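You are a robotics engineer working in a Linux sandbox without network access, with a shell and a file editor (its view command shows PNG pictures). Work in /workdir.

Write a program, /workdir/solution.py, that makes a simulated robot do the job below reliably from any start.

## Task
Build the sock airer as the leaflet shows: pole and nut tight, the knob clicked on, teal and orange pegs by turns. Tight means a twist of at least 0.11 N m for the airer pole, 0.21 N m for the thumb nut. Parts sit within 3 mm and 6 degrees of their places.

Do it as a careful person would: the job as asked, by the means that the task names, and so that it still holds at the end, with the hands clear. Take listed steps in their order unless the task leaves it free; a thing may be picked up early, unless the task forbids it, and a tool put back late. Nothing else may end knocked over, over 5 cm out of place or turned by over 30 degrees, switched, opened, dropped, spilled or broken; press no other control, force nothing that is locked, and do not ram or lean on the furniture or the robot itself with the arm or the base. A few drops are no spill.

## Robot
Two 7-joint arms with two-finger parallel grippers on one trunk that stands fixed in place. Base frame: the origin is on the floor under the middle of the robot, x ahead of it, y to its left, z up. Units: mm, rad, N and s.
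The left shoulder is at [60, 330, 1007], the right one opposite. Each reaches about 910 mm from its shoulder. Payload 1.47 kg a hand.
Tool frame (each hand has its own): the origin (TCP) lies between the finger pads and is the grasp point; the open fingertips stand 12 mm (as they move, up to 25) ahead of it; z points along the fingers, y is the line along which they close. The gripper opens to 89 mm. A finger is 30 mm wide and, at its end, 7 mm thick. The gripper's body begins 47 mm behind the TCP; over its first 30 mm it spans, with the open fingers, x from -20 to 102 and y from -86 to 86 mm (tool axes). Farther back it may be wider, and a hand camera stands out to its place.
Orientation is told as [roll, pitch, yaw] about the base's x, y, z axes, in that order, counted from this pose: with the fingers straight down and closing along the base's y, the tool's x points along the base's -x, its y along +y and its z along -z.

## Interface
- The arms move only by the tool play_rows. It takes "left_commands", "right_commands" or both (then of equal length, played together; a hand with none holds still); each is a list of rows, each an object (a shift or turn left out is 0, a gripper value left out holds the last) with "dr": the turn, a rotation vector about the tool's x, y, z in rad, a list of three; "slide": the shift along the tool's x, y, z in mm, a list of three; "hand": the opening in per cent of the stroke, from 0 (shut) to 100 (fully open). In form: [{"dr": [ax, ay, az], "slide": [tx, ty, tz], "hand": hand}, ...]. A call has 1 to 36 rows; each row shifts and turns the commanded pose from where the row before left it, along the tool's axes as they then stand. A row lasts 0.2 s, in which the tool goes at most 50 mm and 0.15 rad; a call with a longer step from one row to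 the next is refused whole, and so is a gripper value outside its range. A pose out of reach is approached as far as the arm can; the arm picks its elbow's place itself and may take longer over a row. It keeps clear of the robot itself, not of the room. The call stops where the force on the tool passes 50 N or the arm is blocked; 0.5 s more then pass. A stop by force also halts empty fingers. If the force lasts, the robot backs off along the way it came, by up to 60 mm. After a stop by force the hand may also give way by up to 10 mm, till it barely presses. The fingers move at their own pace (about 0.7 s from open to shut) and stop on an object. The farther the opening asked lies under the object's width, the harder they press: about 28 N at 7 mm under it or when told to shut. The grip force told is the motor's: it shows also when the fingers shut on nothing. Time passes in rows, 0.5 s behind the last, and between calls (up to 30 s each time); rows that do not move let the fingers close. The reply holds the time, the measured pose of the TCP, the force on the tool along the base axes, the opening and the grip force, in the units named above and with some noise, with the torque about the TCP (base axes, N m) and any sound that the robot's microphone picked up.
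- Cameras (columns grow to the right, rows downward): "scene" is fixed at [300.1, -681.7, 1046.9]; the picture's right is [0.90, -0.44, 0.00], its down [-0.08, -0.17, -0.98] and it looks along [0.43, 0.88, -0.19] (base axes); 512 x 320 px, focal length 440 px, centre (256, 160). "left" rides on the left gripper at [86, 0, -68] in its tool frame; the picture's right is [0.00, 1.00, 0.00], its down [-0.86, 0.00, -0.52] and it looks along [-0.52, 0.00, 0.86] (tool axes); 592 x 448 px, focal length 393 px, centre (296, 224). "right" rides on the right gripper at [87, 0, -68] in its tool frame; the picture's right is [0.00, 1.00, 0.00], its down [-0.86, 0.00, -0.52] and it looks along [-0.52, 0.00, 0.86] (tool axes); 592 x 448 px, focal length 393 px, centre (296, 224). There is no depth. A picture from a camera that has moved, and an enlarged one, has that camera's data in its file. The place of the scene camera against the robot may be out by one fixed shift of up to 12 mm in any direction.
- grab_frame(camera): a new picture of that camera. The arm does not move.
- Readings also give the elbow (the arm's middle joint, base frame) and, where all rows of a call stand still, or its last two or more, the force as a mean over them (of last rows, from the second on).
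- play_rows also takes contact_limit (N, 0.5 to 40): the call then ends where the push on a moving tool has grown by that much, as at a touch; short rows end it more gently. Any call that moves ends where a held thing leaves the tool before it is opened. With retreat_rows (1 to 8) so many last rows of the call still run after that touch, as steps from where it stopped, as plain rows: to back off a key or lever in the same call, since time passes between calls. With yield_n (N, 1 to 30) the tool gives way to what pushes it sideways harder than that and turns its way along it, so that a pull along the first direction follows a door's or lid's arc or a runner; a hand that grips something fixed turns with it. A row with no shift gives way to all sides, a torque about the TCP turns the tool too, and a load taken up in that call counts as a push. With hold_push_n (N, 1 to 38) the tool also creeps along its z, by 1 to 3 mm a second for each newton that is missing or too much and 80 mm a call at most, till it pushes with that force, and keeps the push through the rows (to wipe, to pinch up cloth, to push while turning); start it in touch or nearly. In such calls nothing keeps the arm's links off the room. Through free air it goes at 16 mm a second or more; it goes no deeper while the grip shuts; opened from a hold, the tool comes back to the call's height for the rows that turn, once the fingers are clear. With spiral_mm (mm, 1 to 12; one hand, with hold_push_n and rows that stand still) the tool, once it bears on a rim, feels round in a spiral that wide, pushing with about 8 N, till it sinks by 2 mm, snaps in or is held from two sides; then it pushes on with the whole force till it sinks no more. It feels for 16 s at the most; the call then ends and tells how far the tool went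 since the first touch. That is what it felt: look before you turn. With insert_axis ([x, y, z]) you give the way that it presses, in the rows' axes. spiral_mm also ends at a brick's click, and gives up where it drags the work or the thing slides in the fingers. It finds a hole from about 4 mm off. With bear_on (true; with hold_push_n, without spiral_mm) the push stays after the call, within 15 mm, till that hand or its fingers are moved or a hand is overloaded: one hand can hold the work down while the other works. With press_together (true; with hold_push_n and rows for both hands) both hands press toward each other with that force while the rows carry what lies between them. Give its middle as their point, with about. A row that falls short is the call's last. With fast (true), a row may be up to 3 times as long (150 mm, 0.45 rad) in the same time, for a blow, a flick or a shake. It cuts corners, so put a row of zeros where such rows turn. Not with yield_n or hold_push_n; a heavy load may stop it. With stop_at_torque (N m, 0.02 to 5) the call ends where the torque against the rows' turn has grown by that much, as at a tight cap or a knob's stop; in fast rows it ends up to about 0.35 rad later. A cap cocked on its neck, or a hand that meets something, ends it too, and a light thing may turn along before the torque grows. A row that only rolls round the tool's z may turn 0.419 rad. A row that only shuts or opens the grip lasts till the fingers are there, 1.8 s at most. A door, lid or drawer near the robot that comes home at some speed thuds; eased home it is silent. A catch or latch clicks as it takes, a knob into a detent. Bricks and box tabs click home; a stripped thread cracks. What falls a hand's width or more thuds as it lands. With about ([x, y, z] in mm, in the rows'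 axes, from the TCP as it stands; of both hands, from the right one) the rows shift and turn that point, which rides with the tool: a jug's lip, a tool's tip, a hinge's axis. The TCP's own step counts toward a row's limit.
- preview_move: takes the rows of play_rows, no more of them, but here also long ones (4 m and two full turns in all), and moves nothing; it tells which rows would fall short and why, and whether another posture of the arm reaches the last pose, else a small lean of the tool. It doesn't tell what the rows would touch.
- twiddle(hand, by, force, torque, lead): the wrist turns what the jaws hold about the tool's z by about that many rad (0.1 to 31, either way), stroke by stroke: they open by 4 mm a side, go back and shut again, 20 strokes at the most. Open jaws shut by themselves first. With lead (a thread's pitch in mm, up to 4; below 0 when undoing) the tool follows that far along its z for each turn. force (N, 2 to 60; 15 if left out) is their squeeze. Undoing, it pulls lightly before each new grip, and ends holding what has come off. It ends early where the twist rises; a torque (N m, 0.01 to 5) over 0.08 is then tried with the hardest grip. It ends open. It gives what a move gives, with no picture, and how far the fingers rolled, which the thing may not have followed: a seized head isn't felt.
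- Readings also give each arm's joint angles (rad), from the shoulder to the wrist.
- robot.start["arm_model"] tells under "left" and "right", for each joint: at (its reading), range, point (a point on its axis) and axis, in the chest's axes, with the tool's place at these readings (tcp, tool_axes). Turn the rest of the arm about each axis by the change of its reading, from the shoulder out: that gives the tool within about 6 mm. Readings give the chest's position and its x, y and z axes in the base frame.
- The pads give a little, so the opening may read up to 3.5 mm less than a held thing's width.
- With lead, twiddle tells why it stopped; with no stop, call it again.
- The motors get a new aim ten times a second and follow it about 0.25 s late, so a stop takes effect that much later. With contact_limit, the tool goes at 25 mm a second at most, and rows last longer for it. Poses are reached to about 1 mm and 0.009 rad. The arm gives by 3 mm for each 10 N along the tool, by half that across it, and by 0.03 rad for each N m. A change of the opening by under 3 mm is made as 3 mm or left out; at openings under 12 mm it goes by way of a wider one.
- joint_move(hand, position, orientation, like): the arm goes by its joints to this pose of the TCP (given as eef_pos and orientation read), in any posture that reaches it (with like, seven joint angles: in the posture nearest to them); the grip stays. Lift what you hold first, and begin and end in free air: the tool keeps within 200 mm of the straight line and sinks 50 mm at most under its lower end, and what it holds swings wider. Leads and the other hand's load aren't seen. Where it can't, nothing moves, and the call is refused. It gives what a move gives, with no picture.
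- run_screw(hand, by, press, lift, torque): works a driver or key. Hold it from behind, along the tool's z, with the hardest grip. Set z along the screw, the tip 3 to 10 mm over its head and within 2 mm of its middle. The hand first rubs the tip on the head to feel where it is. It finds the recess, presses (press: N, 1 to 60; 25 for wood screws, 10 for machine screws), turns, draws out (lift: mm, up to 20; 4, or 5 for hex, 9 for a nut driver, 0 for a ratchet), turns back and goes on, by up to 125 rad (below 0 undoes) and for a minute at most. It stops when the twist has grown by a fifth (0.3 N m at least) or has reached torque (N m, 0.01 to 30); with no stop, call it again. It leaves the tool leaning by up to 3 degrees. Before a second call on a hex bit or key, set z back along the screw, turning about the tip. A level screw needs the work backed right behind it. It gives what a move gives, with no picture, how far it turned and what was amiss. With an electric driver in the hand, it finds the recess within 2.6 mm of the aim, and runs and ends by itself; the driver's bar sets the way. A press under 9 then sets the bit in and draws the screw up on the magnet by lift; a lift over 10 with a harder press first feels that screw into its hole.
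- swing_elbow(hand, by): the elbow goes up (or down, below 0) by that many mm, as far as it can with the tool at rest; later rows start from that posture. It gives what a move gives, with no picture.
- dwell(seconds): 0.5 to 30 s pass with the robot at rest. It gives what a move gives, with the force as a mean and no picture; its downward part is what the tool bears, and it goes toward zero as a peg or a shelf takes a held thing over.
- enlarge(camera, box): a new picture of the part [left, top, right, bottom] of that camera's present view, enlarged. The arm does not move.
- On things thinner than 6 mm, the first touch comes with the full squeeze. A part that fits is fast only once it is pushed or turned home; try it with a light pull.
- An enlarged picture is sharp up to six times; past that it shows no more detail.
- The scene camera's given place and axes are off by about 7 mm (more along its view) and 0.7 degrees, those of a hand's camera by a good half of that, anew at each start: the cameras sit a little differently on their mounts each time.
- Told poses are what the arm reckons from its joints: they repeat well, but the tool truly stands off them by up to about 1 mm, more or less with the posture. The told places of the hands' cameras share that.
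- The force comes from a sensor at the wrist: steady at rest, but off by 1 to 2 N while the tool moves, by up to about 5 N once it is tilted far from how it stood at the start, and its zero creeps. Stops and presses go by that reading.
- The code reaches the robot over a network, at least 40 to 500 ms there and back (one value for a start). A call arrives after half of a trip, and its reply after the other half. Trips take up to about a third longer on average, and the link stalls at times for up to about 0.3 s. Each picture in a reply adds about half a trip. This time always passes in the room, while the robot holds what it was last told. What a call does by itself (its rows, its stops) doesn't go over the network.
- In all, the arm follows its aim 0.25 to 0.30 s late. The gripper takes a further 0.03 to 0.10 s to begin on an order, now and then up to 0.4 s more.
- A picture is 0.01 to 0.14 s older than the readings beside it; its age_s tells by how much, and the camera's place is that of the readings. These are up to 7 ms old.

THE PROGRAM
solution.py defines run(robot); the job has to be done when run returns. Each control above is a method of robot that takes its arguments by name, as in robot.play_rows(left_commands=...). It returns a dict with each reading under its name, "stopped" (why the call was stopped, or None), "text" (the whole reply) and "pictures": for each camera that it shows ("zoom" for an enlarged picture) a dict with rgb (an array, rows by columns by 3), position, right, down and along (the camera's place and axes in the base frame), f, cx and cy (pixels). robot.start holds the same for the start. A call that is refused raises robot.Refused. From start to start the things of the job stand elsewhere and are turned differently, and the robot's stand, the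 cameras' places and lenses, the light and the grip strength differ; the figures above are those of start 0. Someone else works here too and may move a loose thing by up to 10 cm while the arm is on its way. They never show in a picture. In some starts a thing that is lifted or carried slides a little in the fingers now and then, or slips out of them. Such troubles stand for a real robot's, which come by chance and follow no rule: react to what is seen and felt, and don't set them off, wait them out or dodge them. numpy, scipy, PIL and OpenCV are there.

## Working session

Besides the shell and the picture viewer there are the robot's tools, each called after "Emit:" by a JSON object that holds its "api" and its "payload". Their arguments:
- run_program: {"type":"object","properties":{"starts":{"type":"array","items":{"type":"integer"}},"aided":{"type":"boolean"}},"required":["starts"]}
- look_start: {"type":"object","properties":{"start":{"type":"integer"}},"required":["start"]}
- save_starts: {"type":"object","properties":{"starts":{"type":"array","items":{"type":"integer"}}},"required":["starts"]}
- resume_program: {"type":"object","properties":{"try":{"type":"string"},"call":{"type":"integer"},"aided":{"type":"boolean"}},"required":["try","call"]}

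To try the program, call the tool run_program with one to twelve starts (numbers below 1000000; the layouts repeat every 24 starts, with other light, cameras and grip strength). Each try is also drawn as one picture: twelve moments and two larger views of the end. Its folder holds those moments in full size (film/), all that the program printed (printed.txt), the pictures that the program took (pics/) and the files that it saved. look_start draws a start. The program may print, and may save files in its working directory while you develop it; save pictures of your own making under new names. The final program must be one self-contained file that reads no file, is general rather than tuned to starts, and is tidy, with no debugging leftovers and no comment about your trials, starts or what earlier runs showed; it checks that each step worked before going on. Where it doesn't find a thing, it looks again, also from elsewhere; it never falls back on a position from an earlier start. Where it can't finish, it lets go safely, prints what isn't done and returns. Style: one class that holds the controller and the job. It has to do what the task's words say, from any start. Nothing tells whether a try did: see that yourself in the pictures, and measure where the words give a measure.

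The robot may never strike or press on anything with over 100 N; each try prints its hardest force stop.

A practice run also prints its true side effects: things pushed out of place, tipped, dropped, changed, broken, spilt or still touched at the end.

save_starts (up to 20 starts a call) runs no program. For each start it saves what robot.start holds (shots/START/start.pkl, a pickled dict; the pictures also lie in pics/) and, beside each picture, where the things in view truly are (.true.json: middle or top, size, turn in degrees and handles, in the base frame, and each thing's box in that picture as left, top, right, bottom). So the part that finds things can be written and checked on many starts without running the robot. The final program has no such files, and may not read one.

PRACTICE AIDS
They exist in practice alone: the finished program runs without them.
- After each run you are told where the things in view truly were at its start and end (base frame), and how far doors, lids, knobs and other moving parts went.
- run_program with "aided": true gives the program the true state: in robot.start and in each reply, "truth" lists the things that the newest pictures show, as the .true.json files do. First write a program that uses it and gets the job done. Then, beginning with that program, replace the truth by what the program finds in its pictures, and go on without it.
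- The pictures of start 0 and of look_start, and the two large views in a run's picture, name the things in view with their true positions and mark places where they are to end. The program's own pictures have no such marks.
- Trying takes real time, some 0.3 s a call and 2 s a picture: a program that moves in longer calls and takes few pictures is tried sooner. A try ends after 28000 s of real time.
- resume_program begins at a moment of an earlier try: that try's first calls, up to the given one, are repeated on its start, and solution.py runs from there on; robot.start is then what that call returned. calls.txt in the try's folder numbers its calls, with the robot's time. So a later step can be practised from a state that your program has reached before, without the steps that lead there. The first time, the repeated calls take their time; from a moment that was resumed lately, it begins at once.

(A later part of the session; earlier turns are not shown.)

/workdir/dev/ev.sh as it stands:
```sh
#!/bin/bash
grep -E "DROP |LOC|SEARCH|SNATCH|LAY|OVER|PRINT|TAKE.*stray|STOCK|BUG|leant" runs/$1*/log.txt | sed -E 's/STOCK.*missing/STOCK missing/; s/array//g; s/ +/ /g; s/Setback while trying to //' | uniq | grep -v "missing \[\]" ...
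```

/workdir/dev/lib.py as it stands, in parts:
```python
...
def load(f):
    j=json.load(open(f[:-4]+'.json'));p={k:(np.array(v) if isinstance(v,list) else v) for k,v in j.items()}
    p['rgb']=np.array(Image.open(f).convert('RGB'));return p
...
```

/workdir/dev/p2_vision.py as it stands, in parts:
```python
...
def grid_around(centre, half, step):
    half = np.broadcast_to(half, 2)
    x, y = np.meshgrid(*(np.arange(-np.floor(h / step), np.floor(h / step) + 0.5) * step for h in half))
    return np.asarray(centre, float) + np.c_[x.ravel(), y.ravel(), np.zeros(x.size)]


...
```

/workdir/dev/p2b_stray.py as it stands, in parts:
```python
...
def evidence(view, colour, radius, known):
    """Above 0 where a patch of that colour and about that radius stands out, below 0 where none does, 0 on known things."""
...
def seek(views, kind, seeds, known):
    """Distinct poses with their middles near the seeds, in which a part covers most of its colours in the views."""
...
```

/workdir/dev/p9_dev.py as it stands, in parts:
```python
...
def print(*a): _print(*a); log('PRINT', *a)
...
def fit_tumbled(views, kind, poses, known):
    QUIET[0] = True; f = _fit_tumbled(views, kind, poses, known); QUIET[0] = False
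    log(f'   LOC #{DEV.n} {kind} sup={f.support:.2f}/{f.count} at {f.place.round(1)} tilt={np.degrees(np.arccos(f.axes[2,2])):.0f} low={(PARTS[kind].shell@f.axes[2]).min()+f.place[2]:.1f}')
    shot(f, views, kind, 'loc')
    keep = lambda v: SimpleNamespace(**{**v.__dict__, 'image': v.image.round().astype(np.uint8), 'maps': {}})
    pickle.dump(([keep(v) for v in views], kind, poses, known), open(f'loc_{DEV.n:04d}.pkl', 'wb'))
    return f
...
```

View /workdir/runs/042_start217/film.png

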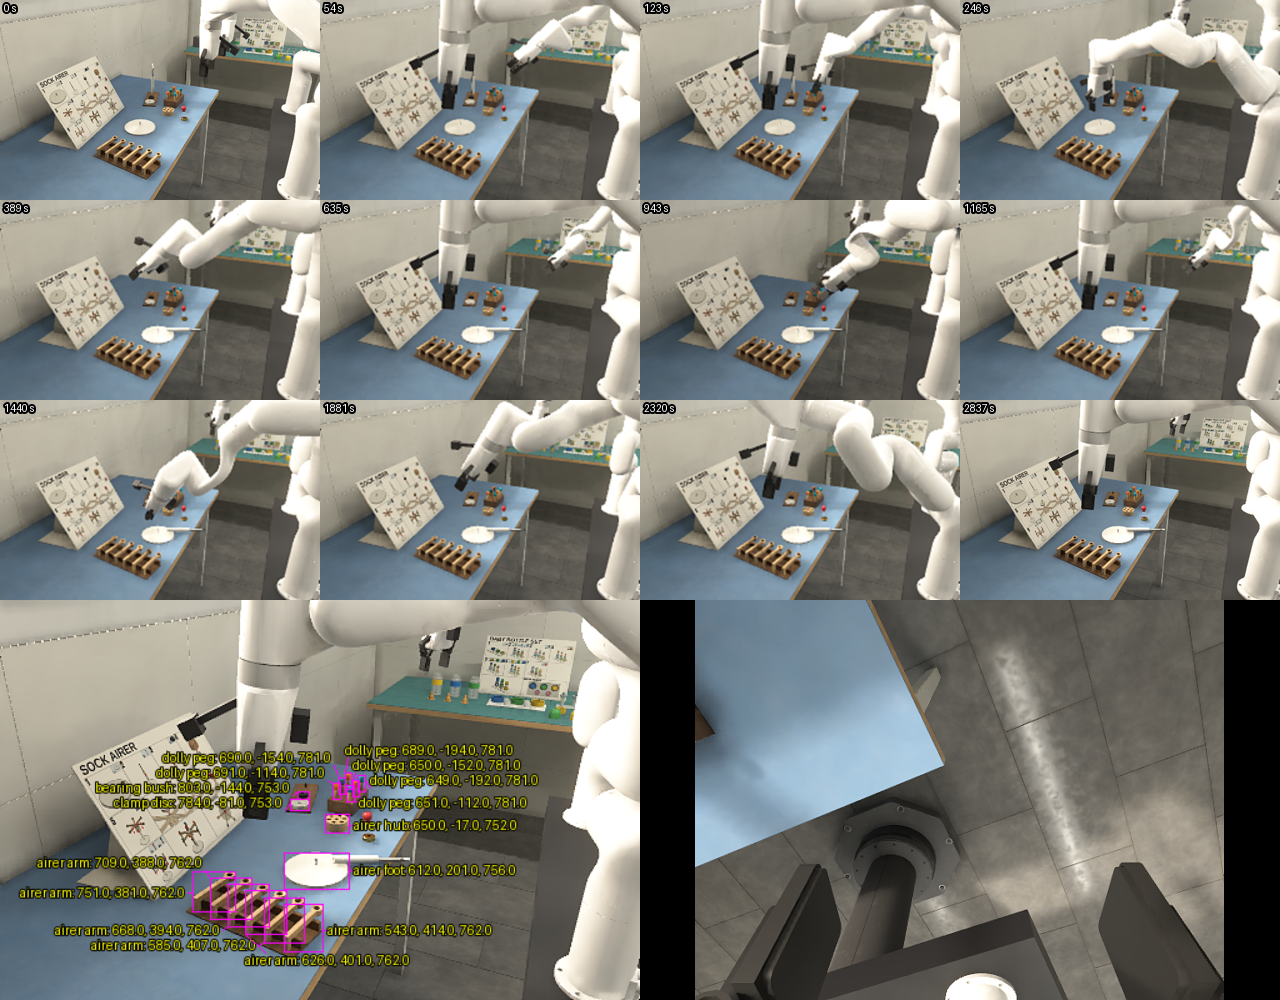

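View /workdir/runs/042_start102/film.png

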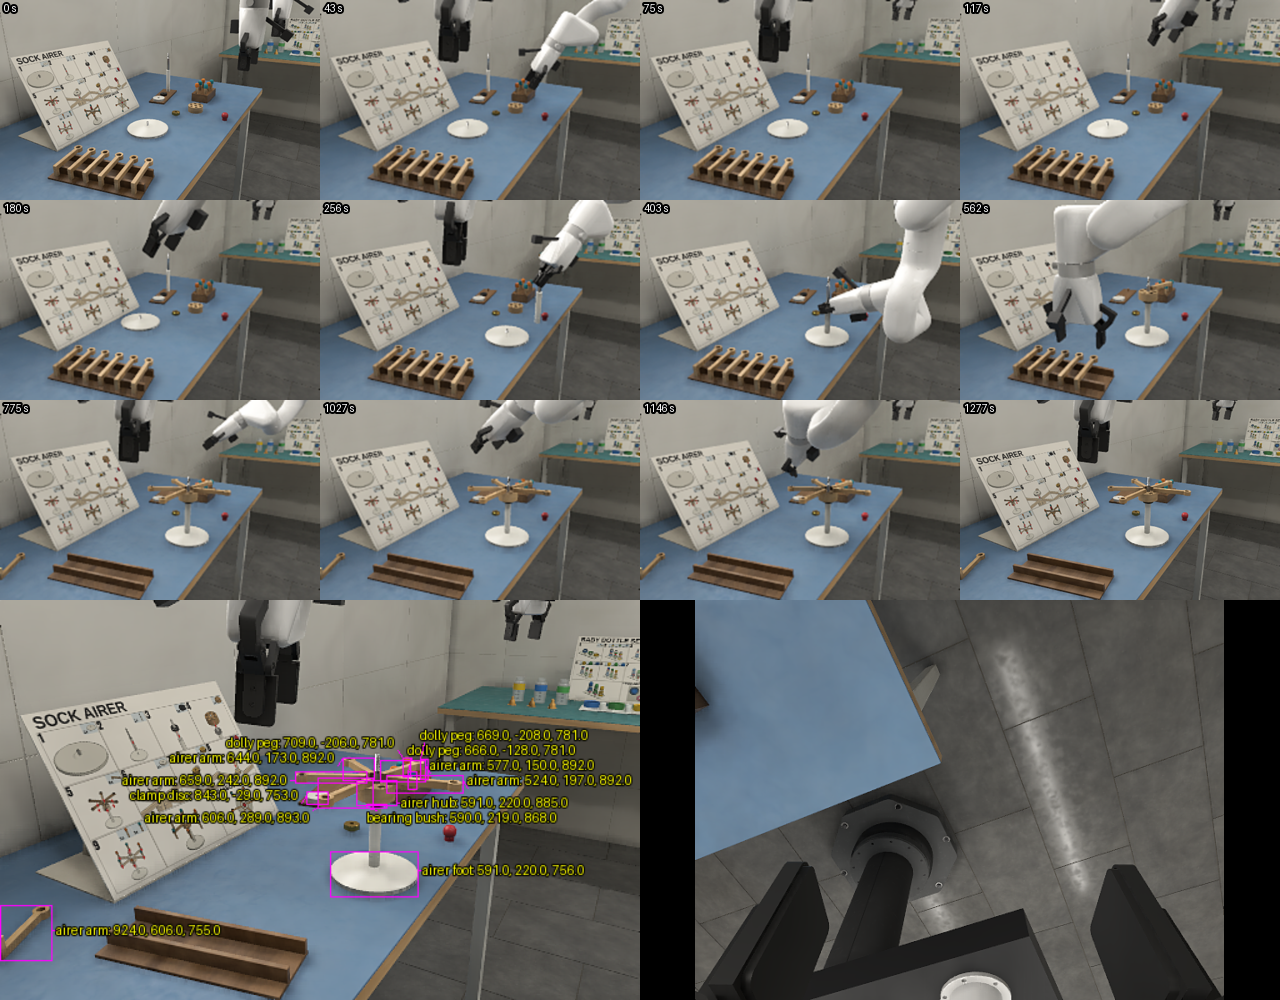

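```bash
cd /workdir && cat dev/p2b_stray.py && sed -n 110,200p dev/p2_vision.py
```

```text
# ---------------------------------------------------------------- parts that lie anyhow
# A skin is a table of surface samples: a point, and its normal times the area that it stands for.

def turned_skin(profile, count, x=0.0):
    """The skin of what a line of (radius, height) sweeps out round z."""
    a, b = np.array(profile[:-1], float), np.array(profile[1:], float)
    areas = np.r_[0, np.cumsum(np.pi * (a + b)[:, 0] * np.linalg.norm(b - a, axis=1))]
    piece, share = np.divmod(np.interp((np.arange(count) + 0.5) / count * areas[-1], areas, np.arange(len(areas))), 1)
    a, b, out = a[piece.astype(int)], b[piece.astype(int)], yawed(2.4 * np.arange(count))[:, :, 0]
    (r, z), (dr, dz) = (a + share[:, None] * (b - a)).T[..., None], unit(b - a).T[..., None]
    return np.c_[r * out + z * UP + [x, 0, 0], (dz * out - dr * UP) * areas[-1] / count]


def beam_skin(start, end, across, count):
    """The skin of a beam's four sides; across holds its two half widths as vectors."""
    k, (u, v) = np.arange(count)[:, None], np.array(across, float)
    normal, aside = np.where(k % 2, u, v) * np.where(k % 4 < 2, 1, -1), np.where(k % 2, v, u)
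    points = np.array(start) + (k + 0.5) / count * np.subtract(end, start) + normal + aside * (k * 0.618 % 1 * 2 - 1)
    return np.c_[points, unit(normal) * np.linalg.norm(aside, axis=1)[:, None] * 8 * np.linalg.norm(np.subtract(end, start)) / count]


def coats(kind):
    """A part's colours, each with the skin that has it."""
    part = PARTS[kind]
    if kind == "arm":
        ring = [(6.5, TENON), (11, TENON), (11, ARM_HEIGHT), (6.5, ARM_HEIGHT)]
        return [("wood", np.vstack([beam_skin((-5, 0, 24), (85, 0, 24), [(0, 5, 0), (0, 0, 6)], 60),
                                    beam_skin((0, 0, 0), (0, 0, TENON), [(0, 5, 0), (5, 0, 0)], 20),
                                    turned_skin(ring, 34, ARM_LENGTH)]))]
    profile = [(r, z) for r, z in part.profile if z <= 104]
    hole = part.bore[0][0] if part.bore else 0.0
    profile = [(hole, 0.0)] + profile + [(hole, profile[-1][1])]
    if kind in PEGS:
        return [(part.colour, turned_skin(profile[3:], 34)), ("wood", turned_skin(profile[:4], 34))]
    return [(part.colour, turned_skin(profile, 89))]


def middle_of(kind):
    """The middle of a part's main colour."""
    return coats(kind)[0][1][:, :3].mean(0)


def covered(view, bodies):
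    """Where the bodies, each given as origin, axes and boxes, appear in a picture."""
    mask = np.zeros(view.image.shape[:2], np.uint8)
    for origin, axes, boxes in bodies:
        for box in boxes + [-1.5, 1.5]:
            corners = box_cloud([box], np.ptp(box, axis=1).max()) @ axes.T + origin
            if np.min((corners - view.position) @ view.axes[:, 2]) > 10:
                cv2.fillConvexPoly(mask, cv2.convexHull(np.int32(project(view, corners))), 1)
    return mask > 0


def evidence(view, colour, radius, known):
    """Above 0 where a patch of that colour and about that radius stands out, below 0 where none does, 0 on known things."""
    span = radius / pixel_size(view, on_level(view, view.centre, TABLE))
    weights = {"wood": (2, 0.7, 0), "white": (3.5, 0, 0), "dark": (0, 0, -2.5), "teal": (-3, 3, 0)}.get(colour, (1, 0.5, -1.5))
    contrast = cv2.morphologyEx(np.log(view.image + 8) @ np.float32(weights), cv2.MORPH_TOPHAT, np.ones((2 * int(span) + 1,) * 2))
    alike = [body for other, body in known if other == colour or other == "wood" and colour in ("white", "brass")]
    paint = colour_map(view, colour) * np.clip(contrast - 0.3, 0, 1) * ~covered(view, alike)
    crowded = np.clip(2.5 * cv2.GaussianBlur(paint, (0, 0), 2 * span) - 0.9, 0, 1)
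    standing_out = 2 * paint * (1 - crowded) - 1
    unseen = covered(view, [body for _, body in known] + [view.fingers])
    return cv2.GaussianBlur(np.where(unseen, np.maximum(standing_out, 0), standing_out), (0, 0), 1.0)


def seek(views, kind, seeds, known):
    """Distinct poses with their middles near the seeds, in which a part covers most of its colours in the views."""
    skins, middle = coats(kind), middle_of(kind)
    maps = {colour: [evidence(view, colour, PARTS[kind].radius, known) for view in views] for colour, _ in skins}
    chance = np.random.default_rng(0)

    def worth(middles, axes):
        total = 0.0
        for colour, skin in skins:
            points = middles[:, None] + (skin[:, :3] - middle) @ axes.transpose(0, 2, 1)
            facing = [np.abs(np.einsum("pji,pj->pi", axes, unit(view.position - middles)) @ skin[:, 3:].T) for view in views]
            seen = sum(np.sum(sample(field, project(view, points)) * weights, 1)
                       for view, field, weights in zip(views, maps[colour], facing))
            sunk = np.maximum(TABLE - 1 - points[..., 2].min(1), 0)
            total = total + 2 * seen / np.linalg.norm(skin[:, 3:], axis=1).sum() - 0.15 * sunk
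        return total / len(skins)

    painted = sum(sample(field, project(view, seeds)) for view, field in zip(views, maps[skins[0][0]]))
    middles = np.repeat(seeds[np.argsort(-painted)[:1000]], 20, axis=0)
    axes = Rotation.from_quat(chance.normal(size=(len(middles), 4))).as_matrix()
    long, lever = (np.array([1.0, 0, 0]), 40.0) if kind == "arm" else (UP, max(PARTS[kind].height / 2, 15.0))
    for stride in np.geomspace(4.0, 0.5, 14):
        scores = worth(middles, axes)
        order = np.argsort(-scores)
        cells = np.round(np.c_[middles / 20, 1.5 * axes @ long, 1.2 * axes[:, :, 2]])[order]
        order = order[np.sort(np.unique(cells, axis=0, return_index=True)[1])[:int(40 * stride) + 20]]
        poses = [(scores[k], middles[k], axes[k]) for k in order]
        parents = np.resize(order, 2500)
        noise = chance.normal(size=(len(parents), 7)) * stride * (np.arange(len(parents)) >= len(order))[:, None]
        middles = middles[parents] + 0.7 * noise[:, :3]
        axes = axes[parents] @ rot(noise[:, 3:6] / lever + 0.25 * noise[:, 6:] * long)
    return poses


def fit_tumbled(views, kind, starts, known):
    """Fits a part's edges from each (middle, axes), and from the first also turned over and upright. Gives the best fit."""
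    middle, (pivot, axes) = middle_of(kind), starts[0]
    if kind != "arm":
        starts = starts + [(pivot, axes @ FINGERS_DOWN), (pivot, UPRIGHT), (pivot, FINGERS_DOWN)]
    bodies = [body for _, body in known if apart(body[0], pivot) < 300]
    search = [8, 2, 2, 0.3, 0, 0] if kind == "arm" else [3, 3, 8, 0, 0, 0.55 * (kind == "hub")]
    fits = [fit(views, kind, pivot - axes @ middle, axes, search, [8, 8, 8, 0.2, 0.2, 0.2 * (kind in ("hub", "arm"))],
                axes, pivot, bodies, tumbled=True) for pivot, axes in starts]

    def merit(found):
        sunk = max(TABLE - 1 - (PARTS[kind].shell @ found.axes[2]).min() - found.place[2], 0)
        return (found.support - 0.5 - 0.03 * sunk) * found.count if found.count else -np.inf

    return max(fits, key=merit)


def holds(kind):
    """Where the jaws can close on a part: a point, the line of closing and the width, in the part's axes."""
    part, (_, y, z) = PARTS[kind], UPRIGHT
    if kind == "arm":
        bar = [(np.array([x, 0, 24.0]), line, width) for x in (12, 26, 40, 54, 68) for line, width in ((y, 10.0), (z, 12.0))]
        return bar + [(np.array([ARM_LENGTH, rim, 24.0]), z, 12.0) for rim in (0, 8, -8)]
    rings = [(16, 11.2), (28, 11.2), (65, 18.0)] if kind in PEGS else {
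        "pole": [(35, 18.0), (65, 18.0), (88, 18.0)], "nut": [(9.3, part.width)], "knob": [(19, part.width)]}.get(
        kind, [(part.height / 2, part.width)])
    ends = [(part.height / 2 * z, z, part.height)] if part.height < STROKE - 10 else []
    return [(height * z, toward(yaw), width) for height, width in rings for yaw in np.arange(12) * np.pi / 12] + ends


def pinches(thing, floor):
    """Tool poses that hold a thing as it lies and stay above floor, as (cost, point held, position, axes, width, grasp).

    grasp is the tool's pose in the thing's axes once the pads have turned it square.
    """
    spindle = thing.axes[:, 0] if thing.kind == "arm" else UP
    skews = (0, 0.35, -0.35) if thing.kind == "arm" or abs(thing.axes[2, 2]) < 0.9 else (0,)
    for (point, line, width), roll in product(holds(thing.kind), skews):
        site, rolled = thing.place + thing.axes @ point, rot(roll * spindle) @ thing.axes
        line, boxes = rolled @ line, gripper_boxes(width + 5)
        for lean, across in product(np.arange(-1.2, 1.21, 0.15), (line, -line)) if abs(line[2]) < 0.45 else ():
            along = rot(lean * line) @ unit(line[2] * line - UP)
            axes = np.c_[np.cross(across, along), across, along]
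            for rank, (aside, depth) in enumerate(((0, 8), (0, 5.5), (0, 3.5), (8, 3.5), (-8, 3.5), (13, 2.5), (-13, 2.5))):
                position = site + axes @ [aside, 0, depth - tip_ahead(width)]
                if lowest(position, axes, boxes[:8]) > floor + 1.2 and lowest(position, axes, boxes[8:]) > TABLE + 5:
                    yield ((lean / 0.6) ** 2 + (line[2] / 0.2) ** 2 + (roll / 0.1) ** 2 + 0.6 * rank, point, position, axes, width,
                           (point + rolled.T @ (position - site), rolled.T @ axes))


def rests(kind, offset, turn, width):
    """Ways to lay down a part that the tool holds at offset and turn, as (cost, part's axes, height of its origin)."""
    over = unit([1e-3, 0, -1])
    if kind == "arm":
        ups = [(6, unit([-0.178, 0, 1])), (12, over), (12, UPRIGHT[1]), (12, -UPRIGHT[1])]
    else:
        ups = [(12, unit(level(-turn[:, 2], 0) + [1e-3, 0, 0]))]
        if PARTS[kind].height < 40:
            ups += [(0, UP), (0 if kind in TWO_FACED else 30, over)]
    for cost, up in ups:
        axes = rot(swing(up, UP))
        height = TABLE - np.min(PARTS[kind].shell @ up)
        drop = max(TABLE + 1 - lowest(axes @ offset + height * UP, axes @ turn, gripper_boxes(width)), 0)
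        lean = np.arccos(np.clip(-turn[:, 2] @ up, -1, 1))
        yield cost + drop ** 2 + (lean / 0.6) ** 2 + (np.inf if lean > 1.25 else 0), axes, height + drop

def turned_part(profile, bore=(), creases=(), **facts):
    """A part of revolution. shell: points all over it; boxes: boxes that hold it."""
    steps = list(zip(profile, profile[1:] + [(0.0, profile[-1][1])]))
    shell = [spots(r, z, int(r) + 4) for a, b in steps
             for r, z in np.linspace(a, b, int(np.hypot(a[0] - b[0], a[1] - b[1]) / 7) + 1, endpoint=False)]
    boxes = [[(-r * c, r * c), (-r * s, r * s), (a[1], b[1])] for a, b in steps if b[1] - a[1] > 0.3
             for r in [max(a[0], b[0])] for c, s in ((1, 0.42), (0.8, 0.8), (0.42, 1))]
    return SimpleNamespace(profile=list(profile), bore=list(bore), creases=list(creases), height=profile[-1][1],
                           radius=max(r for r, _ in profile), shell=np.vstack(shell), boxes=np.array(boxes), **facts)


def peg_part(colour):
    return turned_part([(4.5, 0), (5.6, 2), (5.6, 56.9), (7.2, 57), (9, 58.6), (9, 69.6), (7.4, 73.6)],
                       creases=[(7.4, 73.6, 0)], count=3, rest=744.0, colour=colour, paint=spots(4, 73.6),
                       template=circle(9, 66, 24), width=18.0, play=10.0, bite=60.0, leans=(0.55, 0.7, 0.4, 0.85))


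# count, rest: how many there are, and the height of their origin as they are laid out.
# colour, paint, template: the colour seen at the paint points, and the edges to search for.
# width, play, bite, leans: the width in the jaws, how much wider they open, the height at which
# the fingers end, and the leans of the tool that suit, best first.
PARTS = {
    "foot": turned_part(
        [(68, 0), (70, 2), (70, 9), (9, 17.9), (4, 18), (4, 30.5), (3, 32)], creases=[(3, 32, 0)],
        count=1, rest=TABLE, colour="white", paint=spots(59, 11, 13), template=circle(70, 8, 60),
        width=8.0, play=28.0, bite=20.5, leans=(0.0, 0.2, 0.4, 0.6)),
    "pole": turned_part(
        [(9, 0), (9, 104), (5, 104.01), (5, 159.3), (4, 160), (4, 184.5), (3, POLE_LENGTH)],
        creases=[(3, POLE_LENGTH, 0)], count=1, rest=748.0, colour="white",
        paint=np.outer(np.arange(15, 100, 12), UP),
        template=np.vstack([segment((0, r * s, a), (0, r * s, b), (0, s, 0), n) for s in (-1, 1)
                            for r, a, b, n in ((9, 4, 100, 16), (5, 125, 158, 4))]
                           + [np.roll(circle(9, 0, 24), 5, axis=0)[:10]]),
        width=10.0, play=26.0, bite=120.0, leans=(0.65, 0.8, 0.9, 1.0)),
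    "bush": turned_part(
        [(15.5, 0), (16, 0.5), (16, 9.5), (15.5, 10)], bore=[(5.5, 1), (5.5, 9)],
        count=1, rest=748.0, colour="dark", paint=spots(11, 10),
        template=np.vstack([circle(16, 9.5, 36), circle(6, 10, 8)]),
        width=32.0, play=14.0, bite=2.2, leans=(0.75, 0.6, 0.9, 1.0)),
    "hub": turned_part(
        [(29.5, 0), (29.5, HUB_HEIGHT)], count=1, rest=TABLE, colour="wood", paint=spots(11, HUB_HEIGHT),
        template=hub_outline()[::2], width=59.0, play=14.0, bite=4.0, leans=(0.6, 0.75, 0.45, 0.9)),
    "arm": SimpleNamespace(
        count=6, rest=747.0, colour="wood", paint=np.array([[x, 0, ARM_HEIGHT] for x in range(0, 85, 12)], float),
        template=arm_outline()[::2], width=10.0, play=14.0, bite=20.0, leans=(0.0,), height=ARM_HEIGHT, radius=11.0,
        shell=np.vstack([[(x, y, z) for x in np.arange(-5, 86, 6) for y in (-5, 5) for z in (TENON, ARM_HEIGHT)],
                         spots(11, ARM_HEIGHT, 12, ARM_LENGTH), spots(11, TENON, 12, ARM_LENGTH), spots(7, 0, 4)]),
        boxes=np.array([[(-5, 85), (-5, 5), (TENON, ARM_HEIGHT)], [(-5, 5), (-5, 5), (0, TENON)],
                        [(84, 106), (-11, 11), (TENON, ARM_HEIGHT)]])),
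    "disc": turned_part(
        [(25.2, 0), (26, 0.8), (26, 9.2), (25.2, 10)], bore=[(5.5, 1), (5.5, 9)], creases=[(6.5, 10, 0)],
        count=1, rest=748.0, colour="white", paint=spots(16, 10),
        template=np.vstack([circle(26, 9.5, 36), circle(5.7, 9, 12)]),
        width=52.0, play=14.0, bite=2.2, leans=(0.75, 0.6, 0.9, 1.0)),
    "nut": turned_part(
        [(8, 0), (8, 4.59), (14.9, 4.6), (14.9, 13.4), (14.3, 14)], bore=[(4.3, 0), (4.3, 14)],
        count=1, rest=TABLE, colour="brass", paint=spots(9, 14),
        template=np.vstack([circle(14.8, 14, 28), circle(4.3, 14, 12)]),
        width=30.5, play=14.0, bite=3.0, leans=(0.6, 0.75, 0.45, 0.9)),
    "knob": turned_part(
        [(8.6, 0), (8.6, 8.5), (11.2, 12), (12.2, 18), (12, 23.3), (8.4, 28), (3, 30.3)],
        count=1, rest=TABLE, colour="red", paint=spots(7, 20), template=circle(12.3, 20, 28),
        width=24.4, play=14.0, bite=7.0, leans=(0.3, 0.45, 0.15, 0.6, 0.75)),
    "teal peg": peg_part("teal"),
    "orange peg": peg_part("orange"),
}

# The height of each part's origin in the finished airer.
SEAT = {"foot": TABLE, "pole": 758.0, "bush": 863.0, "hub": 873.0, "arm": 879.0, "disc": 909.0, "nut": 919.0,
        "knob": 935.0, "teal peg": 909.0 - PEG_SHANK, "orange peg": 909.0 - PEG_SHANK}
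POLE_TIP = SEAT["pole"] + POLE_LENGTH

# The rack, the block and the tray: boxes about the middle of the parts on them, x along their row.
SUPPORTS = {
    ("arm",): [[(-124, 124), (13, 21), (-1, 18)], [(-124, 124), (70.5, 78.5), (-1, 18)], [(-118, 118), (-10, 78), (-7, -1)]],
    PEGS: [[(-60, 60), (-36, 36), (-4, 32)]],
    ("pole", "bush", "disc"): [[(-94, 94), (-35, 35), (-8, 0)], [(62, 68), (-3, 3), (0, 14)]],
}


def grasp(kind, lean):
    """The tool's position and axes, in the part's axes, as it holds the part."""
    part = PARTS[kind]
    tip = tip_ahead(part.width)
    if kind == "arm":
        return np.array([26.0, 0.0, part.bite + tip]), attitude(np.pi)
    axes = attitude(0.0, lean)
    on_axis, corner = axes @ [-15.5 * min(1.0, lean / 0.75), 0, tip], axes @ [-15.5, 0, tip]
    return np.array([-on_axis[0], 0.0, part.bite - corner[2]]), axes
```

```bash
cd /workdir && ls runs/042_start217 | grep loc | head -8; cat dev/stack.py; cat dev/tloc2.py; python3 dev/stack.py 042_start217 135 290 442
```

```text
loc_0135.pkl
loc_0135_pole.jpg
loc_0147.pkl
loc_0147_pole.jpg
loc_0159.pkl
loc_0159_pole.jpg
loc_0174.pkl
loc_0174_pole.jpg
import sys,glob
from PIL import Image
ims=[Image.open(glob.glob(f'/workdir/runs/{sys.argv[1]}*/*_{int(n):04d}_*.jpg')[0]) for n in sys.argv[2:]]
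W=max(1184,max(i.width for i in ims)); rows=[];x=W
for i in ims:
    if x+i.width>W: rows.append([]); x=0
    rows[-1].append((x,i)); x+=i.width
M=Image.new('RGB',(W,sum(max(i.height for _,i in r) for r in rows))); y=0
for r in rows:
    for x,i in r: M.paste(i,(x,y))
    y+=max(i.height for _,i in r)
M.save('/tmp/a.png')
exec(open('/workdir/dev/lib.py').read())
import time
for f in sorted(sum((glob.glob(f'/workdir/runs/{a}') for a in sys.argv[1:]),[])):
    views,kind,poses,known=pickle.load(open(f,'rb'))
    for v in views: v.image=v.image.astype(np.float32)
    starts=[p[-2:] for p in poses[:7]]; t=time.process_time()
    g=fit_tumbled(views,kind,starts,known)
    print(f[14:],kind,f'{g.support:.2f}/{g.count}',g.place.round(1),round(np.degrees(np.arccos(g.axes[2,2]))),f'{time.process_time()-t:.0f}s')
```

View /tmp/a.png

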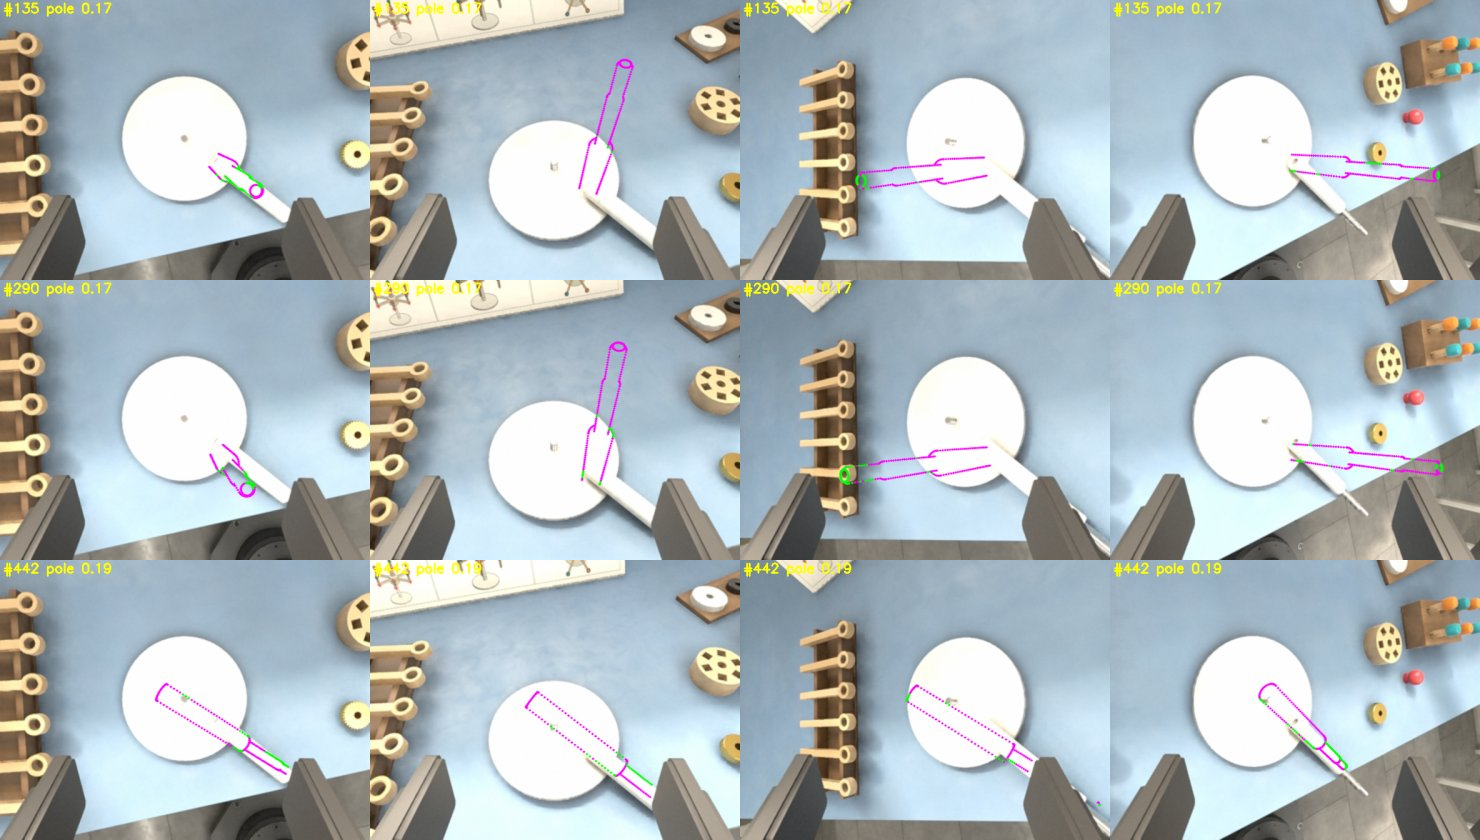

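```bash
cd /workdir && cat dev/lib.py | head -40; grep -n "def colour_map" -A32 dev/p2_vision.py; cat > /tmp/t1.py <<'EOF'
exec(open('/workdir/dev/lib.py').read())
import time
views,kind,poses,known=pickle.load(open('/workdir/runs/042_start217/loc_0135.pkl','rb'))
for v in views: v.image=v.image.astype(np.float32)
seeds=np.vstack([grid_around((580,170,z),130,5) for z in range(745,800,7)])
t=time.process_time(); r=seek(views,kind,seeds,known); print(time.process_time()-t)
for s,m,a in r[:6]: print(round(s,2),m.round(),a[:,2].round(2))
g=fit_tumbled(views,kind,[p[1:] for p in r[:6]],known); print(g.support,g.count,g.place,g.axes[:,2])
ims=[np.clip(128+127*evidence(v,'white',9,known),0,255).astype(np.uint8) for v in views]
Image.fromarray(np.hstack([cv2.resize(i,(370,280)) for i in ims])).save('/tmp/a.png')
EOF
python3 /tmp/t1.py
```

```text
import os,pickle,json,sys
from PIL import Image
for f in ('p1_geom.py','p2_vision.py','p2b_stray.py'):
    exec(compile(open('/workdir/dev/'+f).read(),f,'exec'))
def load(f):
    j=json.load(open(f[:-4]+'.json'));p={k:(np.array(v) if isinstance(v,list) else v) for k,v in j.items()}
    p['rgb']=np.array(Image.open(f).convert('RGB'));return p
MOUNT4={'right':np.array([-2.16,-1.8,-1.8,-.00172,.00374,-.00042]),'left':np.array([3.5,2.4,14.7,-.00367,.00309,.00052])}
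def overlay(view,founds,scale=1,gain=1.):
    im=np.clip(255*(np.clip(view.image,0,255)/255)**(1/gain),0,255).astype(np.uint8).copy()
    if scale!=1: im=cv2.resize(im,None,fx=scale,fy=scale,interpolation=cv2.INTER_CUBIC)
    for f in founds:
        if not hasattr(f,'outline'): continue
        uv=project(view,f.outline[:,:3]@f.axes.T+f.place)*scale
        for p,c in zip(uv,f.edges.clear):
            if np.abs(p).max()<5000: cv2.circle(im,(int(p[0]*16-8),int(p[1]*16-8)),20,(0,255,0) if c else (255,0,255),-1,cv2.LINE_AA,4)
    return im
def mont(ims,n,out):
    h=max(i.shape[0] for i in ims);w=max(i.shape[1] for i in ims)
    M=np.zeros((h*((len(ims)+n-1)//n),w*n,3),np.uint8)
    for k,i in enumerate(ims): M[k//n*h:k//n*h+i.shape[0],k%n*w:k%n*w+i.shape[1]]=i
    Image.fromarray(M).save(out)
def plane_grid(v,O,U,W,u0,u1,w0,w1,res,step,gain=1.):
    u=np.arange(u0,u1,res);w=np.arange(w1,w0,-res)
    P=np.asarray(O,float)+u[None,:,None]*U+w[:,None,None]*W
    im=np.clip(255*(np.clip(sample(v.image,project(v,P)),0,255)/255)**(1/gain),0,255).astype(np.uint8).copy();g=im.copy()
    for a in np.arange(np.ceil(u0/step)*step,u1,step):
        x=int(round((a-u0)/res));cv2.line(g,(x,0),(x,len(w)),(255,255,0),1);cv2.putText(im,'%d'%a,(x+1,10),0,.33,(255,0,0));cv2.putText(g,'%d'%a,(x+1,10),0,.33,(255,0,0))
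    for a in np.arange(np.ceil(w0/step)*step,w1,step):
        y=int(round((w1-a)/res));cv2.line(g,(0,y),(len(u),y),(255,255,0),1);cv2.putText(im,'%d'%a,(0,y-1),0,.33,(255,0,0));cv2.putText(g,'%d'%a,(0,y-1),0,.33,(255,0,0))
    return cv2.addWeighted(im,.7,g,.3,0)
np.set_printoptions(precision=3,suppress=True,linewidth=150)
import glob,re
def replay(run):
    """(call, kind, view, place before, place after, support, hand) for each logged fit"""
    d=glob.glob(f'/workdir/runs/{run}*')[0]
    mount=pickle.load(open(sorted(glob.glob(d+'/ck_*.pkl'),key=lambda f:float(os.path.basename(f).split('_')[1]))[-1],'rb'))[1]['mount']
    zooms=sorted(glob.glob(d+'/pics/*_zoom.png'),key=lambda f:int(os.path.basename(f).split('_')[0]))
    fits=[];hand=None
    for l in open(d+'/log.txt'):
249:def colour_map(view, colour):
250-    """How well each pixel fits a named colour, from 0 to 1."""
251-    if colour not in view.maps:
252-        def over(values, low, high):
253-            return np.clip((values - low) / (high - low), 0, 1)
254-
255-        logs = np.log(view.image + 6)
256-        red, blue, green = logs[..., 0] - logs[..., 1], logs[..., 2] - logs[..., 1], view.image[..., 1]
257-        neutral = over(np.abs(red), 0.24, 0.15) * over(blue, 0.17, 0.09) * over(blue, -0.3, -0.2)
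258-        view.maps[colour] = np.asarray({
259-            "white": lambda: neutral * over(green, 55, 80),
260-            "dark": lambda: over(np.abs(red), 0.3, 0.18) * over(np.abs(blue), 0.3, 0.18) * over(green, 150, 110),
261-            "wood": lambda: over(red - blue, 0.1, 0.22) * over(red, 0.48, 0.38) * over(green, 45, 70),
262-            "brass": lambda: np.maximum(over(blue, -0.2, -0.4) * over(red, 0.48, 0.36),
263-                                        over(green, 170, 210) * over(blue, 0.08, 0.02) * over(red, 0.3, 0.2)),
264-            "red": lambda: over(red, 0.35, 0.6) * over(blue, -0.3, -0.15),
265-            "orange": lambda: over(red + over(green, 150, 230) * 0.3, 0.3, 0.45) * over(blue, -0.3, -0.5),
266-            "teal": lambda: over(red, -0.3, -0.5) * over(blue, 0.24, 0.14),
267-        }[colour](), np.float32)
268-    return view.maps[colour]
269-
270-
271-def direction_map(view, blur):
272-    """Edge directions as doubled angles, of length near 1 on clear edges and near 0 elsewhere."""
273-    key = round(blur, 1)
274-    if key not in view.maps:
275-        logs = cv2.GaussianBlur(np.log(view.image + 10), (0, 0), blur)
276-        gx, gy = (cv2.Sobel(logs, cv2.CV_32F, *order, scale=(blur + 0.8) / 8) for order in ((1, 0), (0, 1)))
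277-        xx, yy, xy = (gx * gx).sum(2), (gy * gy).sum(2), (gx * gy).sum(2)
278-        view.maps[key] = np.dstack([xx - yy, 2 * xy]) / (xx + yy + 0.07 ** 2)[..., None]
279-    return view.maps[key]
280-
281-
2.1214608029999997
1.02 [518. 119. 750.] [-0.79 -0.62 -0.03]
1.0 [508. 113. 751.] [0.8  0.6  0.02]
1.0 [518. 119. 750.] [-0.79 -0.62 -0.03]
1.0 [506. 111. 750.] [-0.8  -0.6   0.01]
0.99 [506. 111. 750.] [-0.8 -0.6  0. ]
0.99 [508. 113. 750.] [ 0.81  0.59 -0.  ]
0.44871794871794873 312 [559.765 155.114 759.401] [-0.769 -0.635 -0.079]
```

View /tmp/a.png

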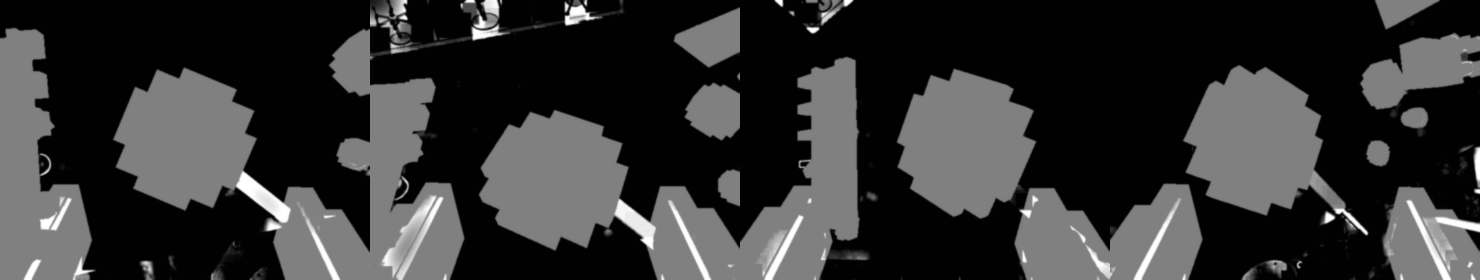

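```bash
cd /workdir && for r in 242 218 250 226; do echo == $r; grep -h -B1 "slipped out" runs/042_start$r/log.txt | grep "^#" | cut -c1-70;  W=140 dev/ev.sh 042_start$r | grep -v RECOVER | head -32; done
```

```text
== 242
#368 t=931.3 r3.0 play_25 r p=[607.9, -4.9, 957.8] F=[0.5, -0.3, 0.5] 
 STOCK missing ['bush']
 STOCK missing ['bush', 'arm', 'orange peg']
 STOCK missing ['arm', 'orange peg']
 STOCK missing ['orange peg']
 SEARCH orange peg []
 LOC #79 orange peg sup=0.33/248 at [594.7 29.2 790.5] tilt=130 low=737.3
 LOC #97 orange peg sup=0.26/232 at [610.5 42.1 806. ] tilt=154 low=736.7
 LOC #112 orange peg sup=0.32/352 at [596.9 57.5 808. ] tilt=137 low=749.4
 LOC #126 orange peg sup=0.30/220 at [607.6 23.9 797.4] tilt=137 low=738.6
PRINT screw on the nut: the nut slipped out of the fingers.
 STOCK missing ['nut', 'orange peg']
 SEARCH nut [([612., -6., 748.]), ([612., -4., 748.]), ([612., -4., 748.]), ([612., -6., 748.]), ([614., -4., 748.])]
 LOC #409 nut sup=0.97/427 at [612.8 -5.1 740.1] tilt=1 low=739.9
 SEARCH orange peg []
 LOC #424 orange peg sup=0.61/456 at [ 702.3 -138.8 747.9] tilt=18 low=746.6
 LOC #439 orange peg sup=0.87/454 at [ 716.8 -123.1 744.2] tilt=0 low=744.2
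 TAKE right nut stray [612.81 -5.12 740. ] 0.6
 TAKE right orange peg stray [ 716.79 -123.13 744.19] 0.55
PRINT real 1486 cpu 116
== 218
#231 t=630.3 r2.8 play_28 l p=[682.6, 418.3, 991.4] F=[-0.3, 0.0, 0.1]
PRINT fit the arms: the arm slipped out of the fingers.
 STOCK missing ['arm']
 SEARCH arm [([721., 398., 768.]), ([733., 441., 768.])]
 LOC #270 arm sup=0.92/512 at [710.8 448.8 777.8] tilt=93 low=738.8
 SNATCH arm [710.78 448.84 778.97]
 SNATCH -> True
 OVER? arm
 OVER -> False
 LAY arm
 LOC #298 arm sup=0.95/513 at [ 595.3 -172. 745.3] tilt=89 low=740.1
 SNATCH arm [ 595.25 -171.99 745.23]
 SNATCH -> True
 OVER? arm
 OVER -> True
PRINT real 1432 cpu 71
== 250
 STOCK missing ['arm', 'orange peg']
 STOCK missing ['orange peg']
 SEARCH orange peg []
 LOC #86 orange peg sup=0.47/255 at [681.5 22.3 742.3] tilt=79 low=737.2
 LOC #103 orange peg sup=0.46/323 at [648.3 486. 772.1] tilt=92 low=761.0
 LOC #117 orange peg sup=0.34/229 at [658.1 -6.1 797.2] tilt=136 low=739.3
 LOC #135 orange peg sup=0.33/212 at [665. -30.2 802.4] tilt=146 low=737.5
PRINT fit the pegs: no loose orange peg is to be seen.
 STOCK missing ['orange peg']
 SEARCH orange peg []
 LOC #479 orange peg sup=0.94/417 at [ 653.6 -155.4 744.2] tilt=0 low=744.2
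 LOC #494 orange peg sup=0.42/431 at [ 692.9 -194.5 857. ] tilt=178 low=783.2
 LOC #506 orange peg sup=0.32/182 at [ 647.5 -113.6 809.6] tilt=128 low=758.4
 LOC #521 orange peg sup=0.52/195 at [ 696.9 -116.1 820.1] tilt=175 low=746.2
 LOC #533 orange peg sup=0.35/431 at [ 694.3 -116.2 851.3] tilt=179 low=777.6
 TAKE left orange peg stray [ 653.62 -155.42 744.19] 0.55
PRINT fit the pegs: no loose orange peg is to be seen.
 STOCK missing ['orange peg']
 SEARCH orange peg []
 LOC #611 orange peg sup=0.61/450 at [ 693.3 -196.3 873.8] tilt=180 low=800.1
 LOC #626 orange peg sup=0.62/449 at [ 693.4 -196.2 873.8] tilt=180 low=800.1
 LOC #641 orange peg sup=0.41/363 at [ 704.9 -157.4 779.2] tilt=116 low=740.8
 LOC #656 orange peg sup=0.28/274 at [ 707. -165.5 775.7] tilt=96 low=759.8
 LOC #668 orange peg sup=0.37/180 at [ 664.1 -193.8 826.7] tilt=179 low=752.9
 LOC #684 orange peg sup=0.12/317 at [631.5 270.7 753.6] tilt=16 low=752.4
 LOC #697 orange peg sup=0.67/55 at [ 708.8 -160.7 774. ] tilt=104 low=748.8
 LOC #710 orange peg sup=0.10/342 at [552.2 208.9 747.3] tilt=72 low=742.6
PRINT fit the pegs: no loose orange peg is to be seen.
 STOCK missing ['orange peg']
 SEARCH orange peg []
 LOC #749 orange peg sup=0.41/441 at [ 696.7 -194.7 855.9] tilt=177 low=782.0
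 LOC #761 orange peg sup=0.31/119 at [ 708.5 -145. 780.6] tilt=106 low=752.8
== 226
PRINT find the parts: the left camera's views of the hub don't agree.
 STOCK missing ['bush', 'orange peg']
 STOCK missing ['bush']
 STOCK missing ['bush', 'orange peg']
 STOCK missing ['bush']
PRINT find the parts: the left camera's views of the hub don't agree.
 STOCK missing ['orange peg']
PRINT real 1545 cpu 105
```

```bash
cd /workdir && ls runs/042_start226 | grep -E "fit_00[0-9][0-9]" | head -30 | tr '\n' ' '; grep -E "FIT|MOUNT" runs/042_start226/log.txt | head -28 | cut -c1-110; python3 dev/stack.py 042_start250 611 479 && cp /tmp/a.png /tmp/b.png
```

```text
fit_0014_hub.jpg fit_0017_hub.jpg fit_0020_hub.jpg fit_0024_hub.jpg fit_0027_hub.jpg fit_0031_hub.jpg fit_0037_hub.jpg fit_0044_hub.jpg fit_0088_hub.jpg fit_0091_hub.jpg fit_0098_hub.jpg    FIT #14 hub sup=1.00 at [678.46 -18.2  733.3 ] d=[ 1.96  1.8  -6.7 ] turn=[-9.37 -2.59 -1.33] z=[-2.58  9.3
   FIT #17 hub sup=1.00 at [677.18 -18.21 733.2 ] d=[ 0.68  0.29 -6.8 ] turn=[-10.41  -1.85   0.26] z=[-1.85 1
   FIT #20 hub sup=1.00 at [680.28 -21.63 733.9 ] d=[ 3.78 -1.63 -6.1 ] turn=[ 1.27 -8.52  3.82] z=[-8.52 -1.2
   FIT #24 hub sup=1.00 at [679.65 -14.88 735.4 ] d=[ 0.15  3.62 -4.6 ] turn=[-6.35  7.58  4.5 ] z=[7.57 6.37]
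   FIT #27 hub sup=1.00 at [675.69 -16.96 733.8 ] d=[-0.81  1.54 -6.2 ] turn=[-9.72 -2.84  2.38] z=[-2.85  9.7
   MOUNT [ 3.74  0.99 -6.89] [  2.36 -10.47   2.65] 0.07226407573295686
   FIT #31 hub sup=1.00 at [673.2  -20.16 743.18] d=[-1.8  -0.16  3.18] turn=[-1.98  7.59 -1.29] z=[7.59 1.98]
   FIT #37 hub sup=1.00 at [676.76 -18.78 744.33] d=[-1.24  2.72  4.33] turn=[-5.04  0.62 -0.39] z=[0.62 5.04]
   FIT #44 hub sup=0.99 at [674.81 -21.21 743.98] d=[-0.19 -1.21  3.98] turn=[0.34 5.09 1.4 ] z=[ 5.09 -0.34]
   FIT #88 hub sup=0.99 at [674.62 -20.27 744.09] d=[-0.38 -0.27  4.09] turn=[-0.17  0.53 -0.17] z=[0.53 0.17]
   FIT #91 hub sup=0.99 at [676.6  -19.09 744.52] d=[-1.4   2.41  4.52] turn=[ -6.06  -0.68 -69.13] z=[-0.47  
   FIT #98 hub sup=0.98 at [674.82 -21.17 743.95] d=[-0.18 -1.17  3.95] turn=[3.03 5.27 1.72] z=[ 5.28 -3.02]
   FIT #127 hub sup=1.00 at [673.15 -19.98 743.45] d=[-1.85  0.02  3.45] turn=[-1.07  6.94 -0.95] z=[6.94 1.07
   FIT #130 hub sup=1.00 at [674.91 -20.22 744.06] d=[-0.09 -0.22  4.06] turn=[-0.26  4.96  0.01] z=[4.96 0.26
   FIT #133 hub sup=1.00 at [676.46 -18.91 744.44] d=[-0.04  2.59  4.44] turn=[-5.43  0.9  -0.4 ] z=[0.91 5.43
   FIT #140 hub sup=0.98 at [674.95 -21.21 743.94] d=[-0.05 -1.21  3.94] turn=[1.59 5.11 1.27] z=[ 5.11 -1.59]
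   MOUNT [-0.81  0.41  4.12] [10.13 -2.37 -7.95] 0.16765893513504154
   FIT #153 foot sup=0.71 at [709.9  163.09 740.  ] d=[-2.1  -0.91  0.  ] turn=[0. 0. 0.] z=[0. 0.]
   FIT #166 pole sup=0.92 at [ 805.02 -124.76  748.  ] d=[-0.98  1.24  0.  ] turn=[0. 0. 0.] z=[0. 0.]
   FIT #174 pole sup=0.88 at [535.09 135.09 779.65] d=[ 0.29 -0.4  -1.52] turn=[-3.85 -6.18 -5.27] z=[-2.44  8
   FIT #175 foot sup=1.00 at [611.14 209.65 740.  ] d=[ 0.64 -0.05  0.  ] turn=[0. 0. 0.] z=[0. 0.]
   FIT #185 pole sup=0.90 at [610.85 209.88 761.5 ] d=[-0.29  0.22  0.  ] turn=[0. 0. 0.] z=[0. 0.]
   FIT #209 bush sup=0.93 at [795.24 -61.22 748.  ] d=[-0.76 -1.22  0.  ] turn=[0. 0. 0.] z=[0. 0.]
   FIT #217 bush sup=0.95 at [585.23 184.71 954.26] d=[-0.21  0.48 -0.01] turn=[ 4.37 -3.12  0.8 ] z=[ 2.73 -1
   FIT #218 pole sup=0.82 at [610.74 209.53 758.  ] d=[-0.11 -0.35  0.  ] turn=[0. 0. 0.] z=[0. 0.]
   FIT #229 hub sup=0.98 at [676.92 -20.21 740.  ] d=[-1.08 -0.21  0.  ] turn=[  0.     0.   -63.13] z=[0. 0.]
   FIT #237 hub sup=0.95 at [571.92 240.75 953.69] d=[-0.22 -0.22 -0.52] turn=[-8.59 -5.99 -1.95] z=[-6.2  13.
   FIT #238 pole sup=0.97 at [610.47 209.79 758.  ] d=[-0.27  0.26  0.  ] turn=[0. 0. 0.] z=[0. 0.]
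```

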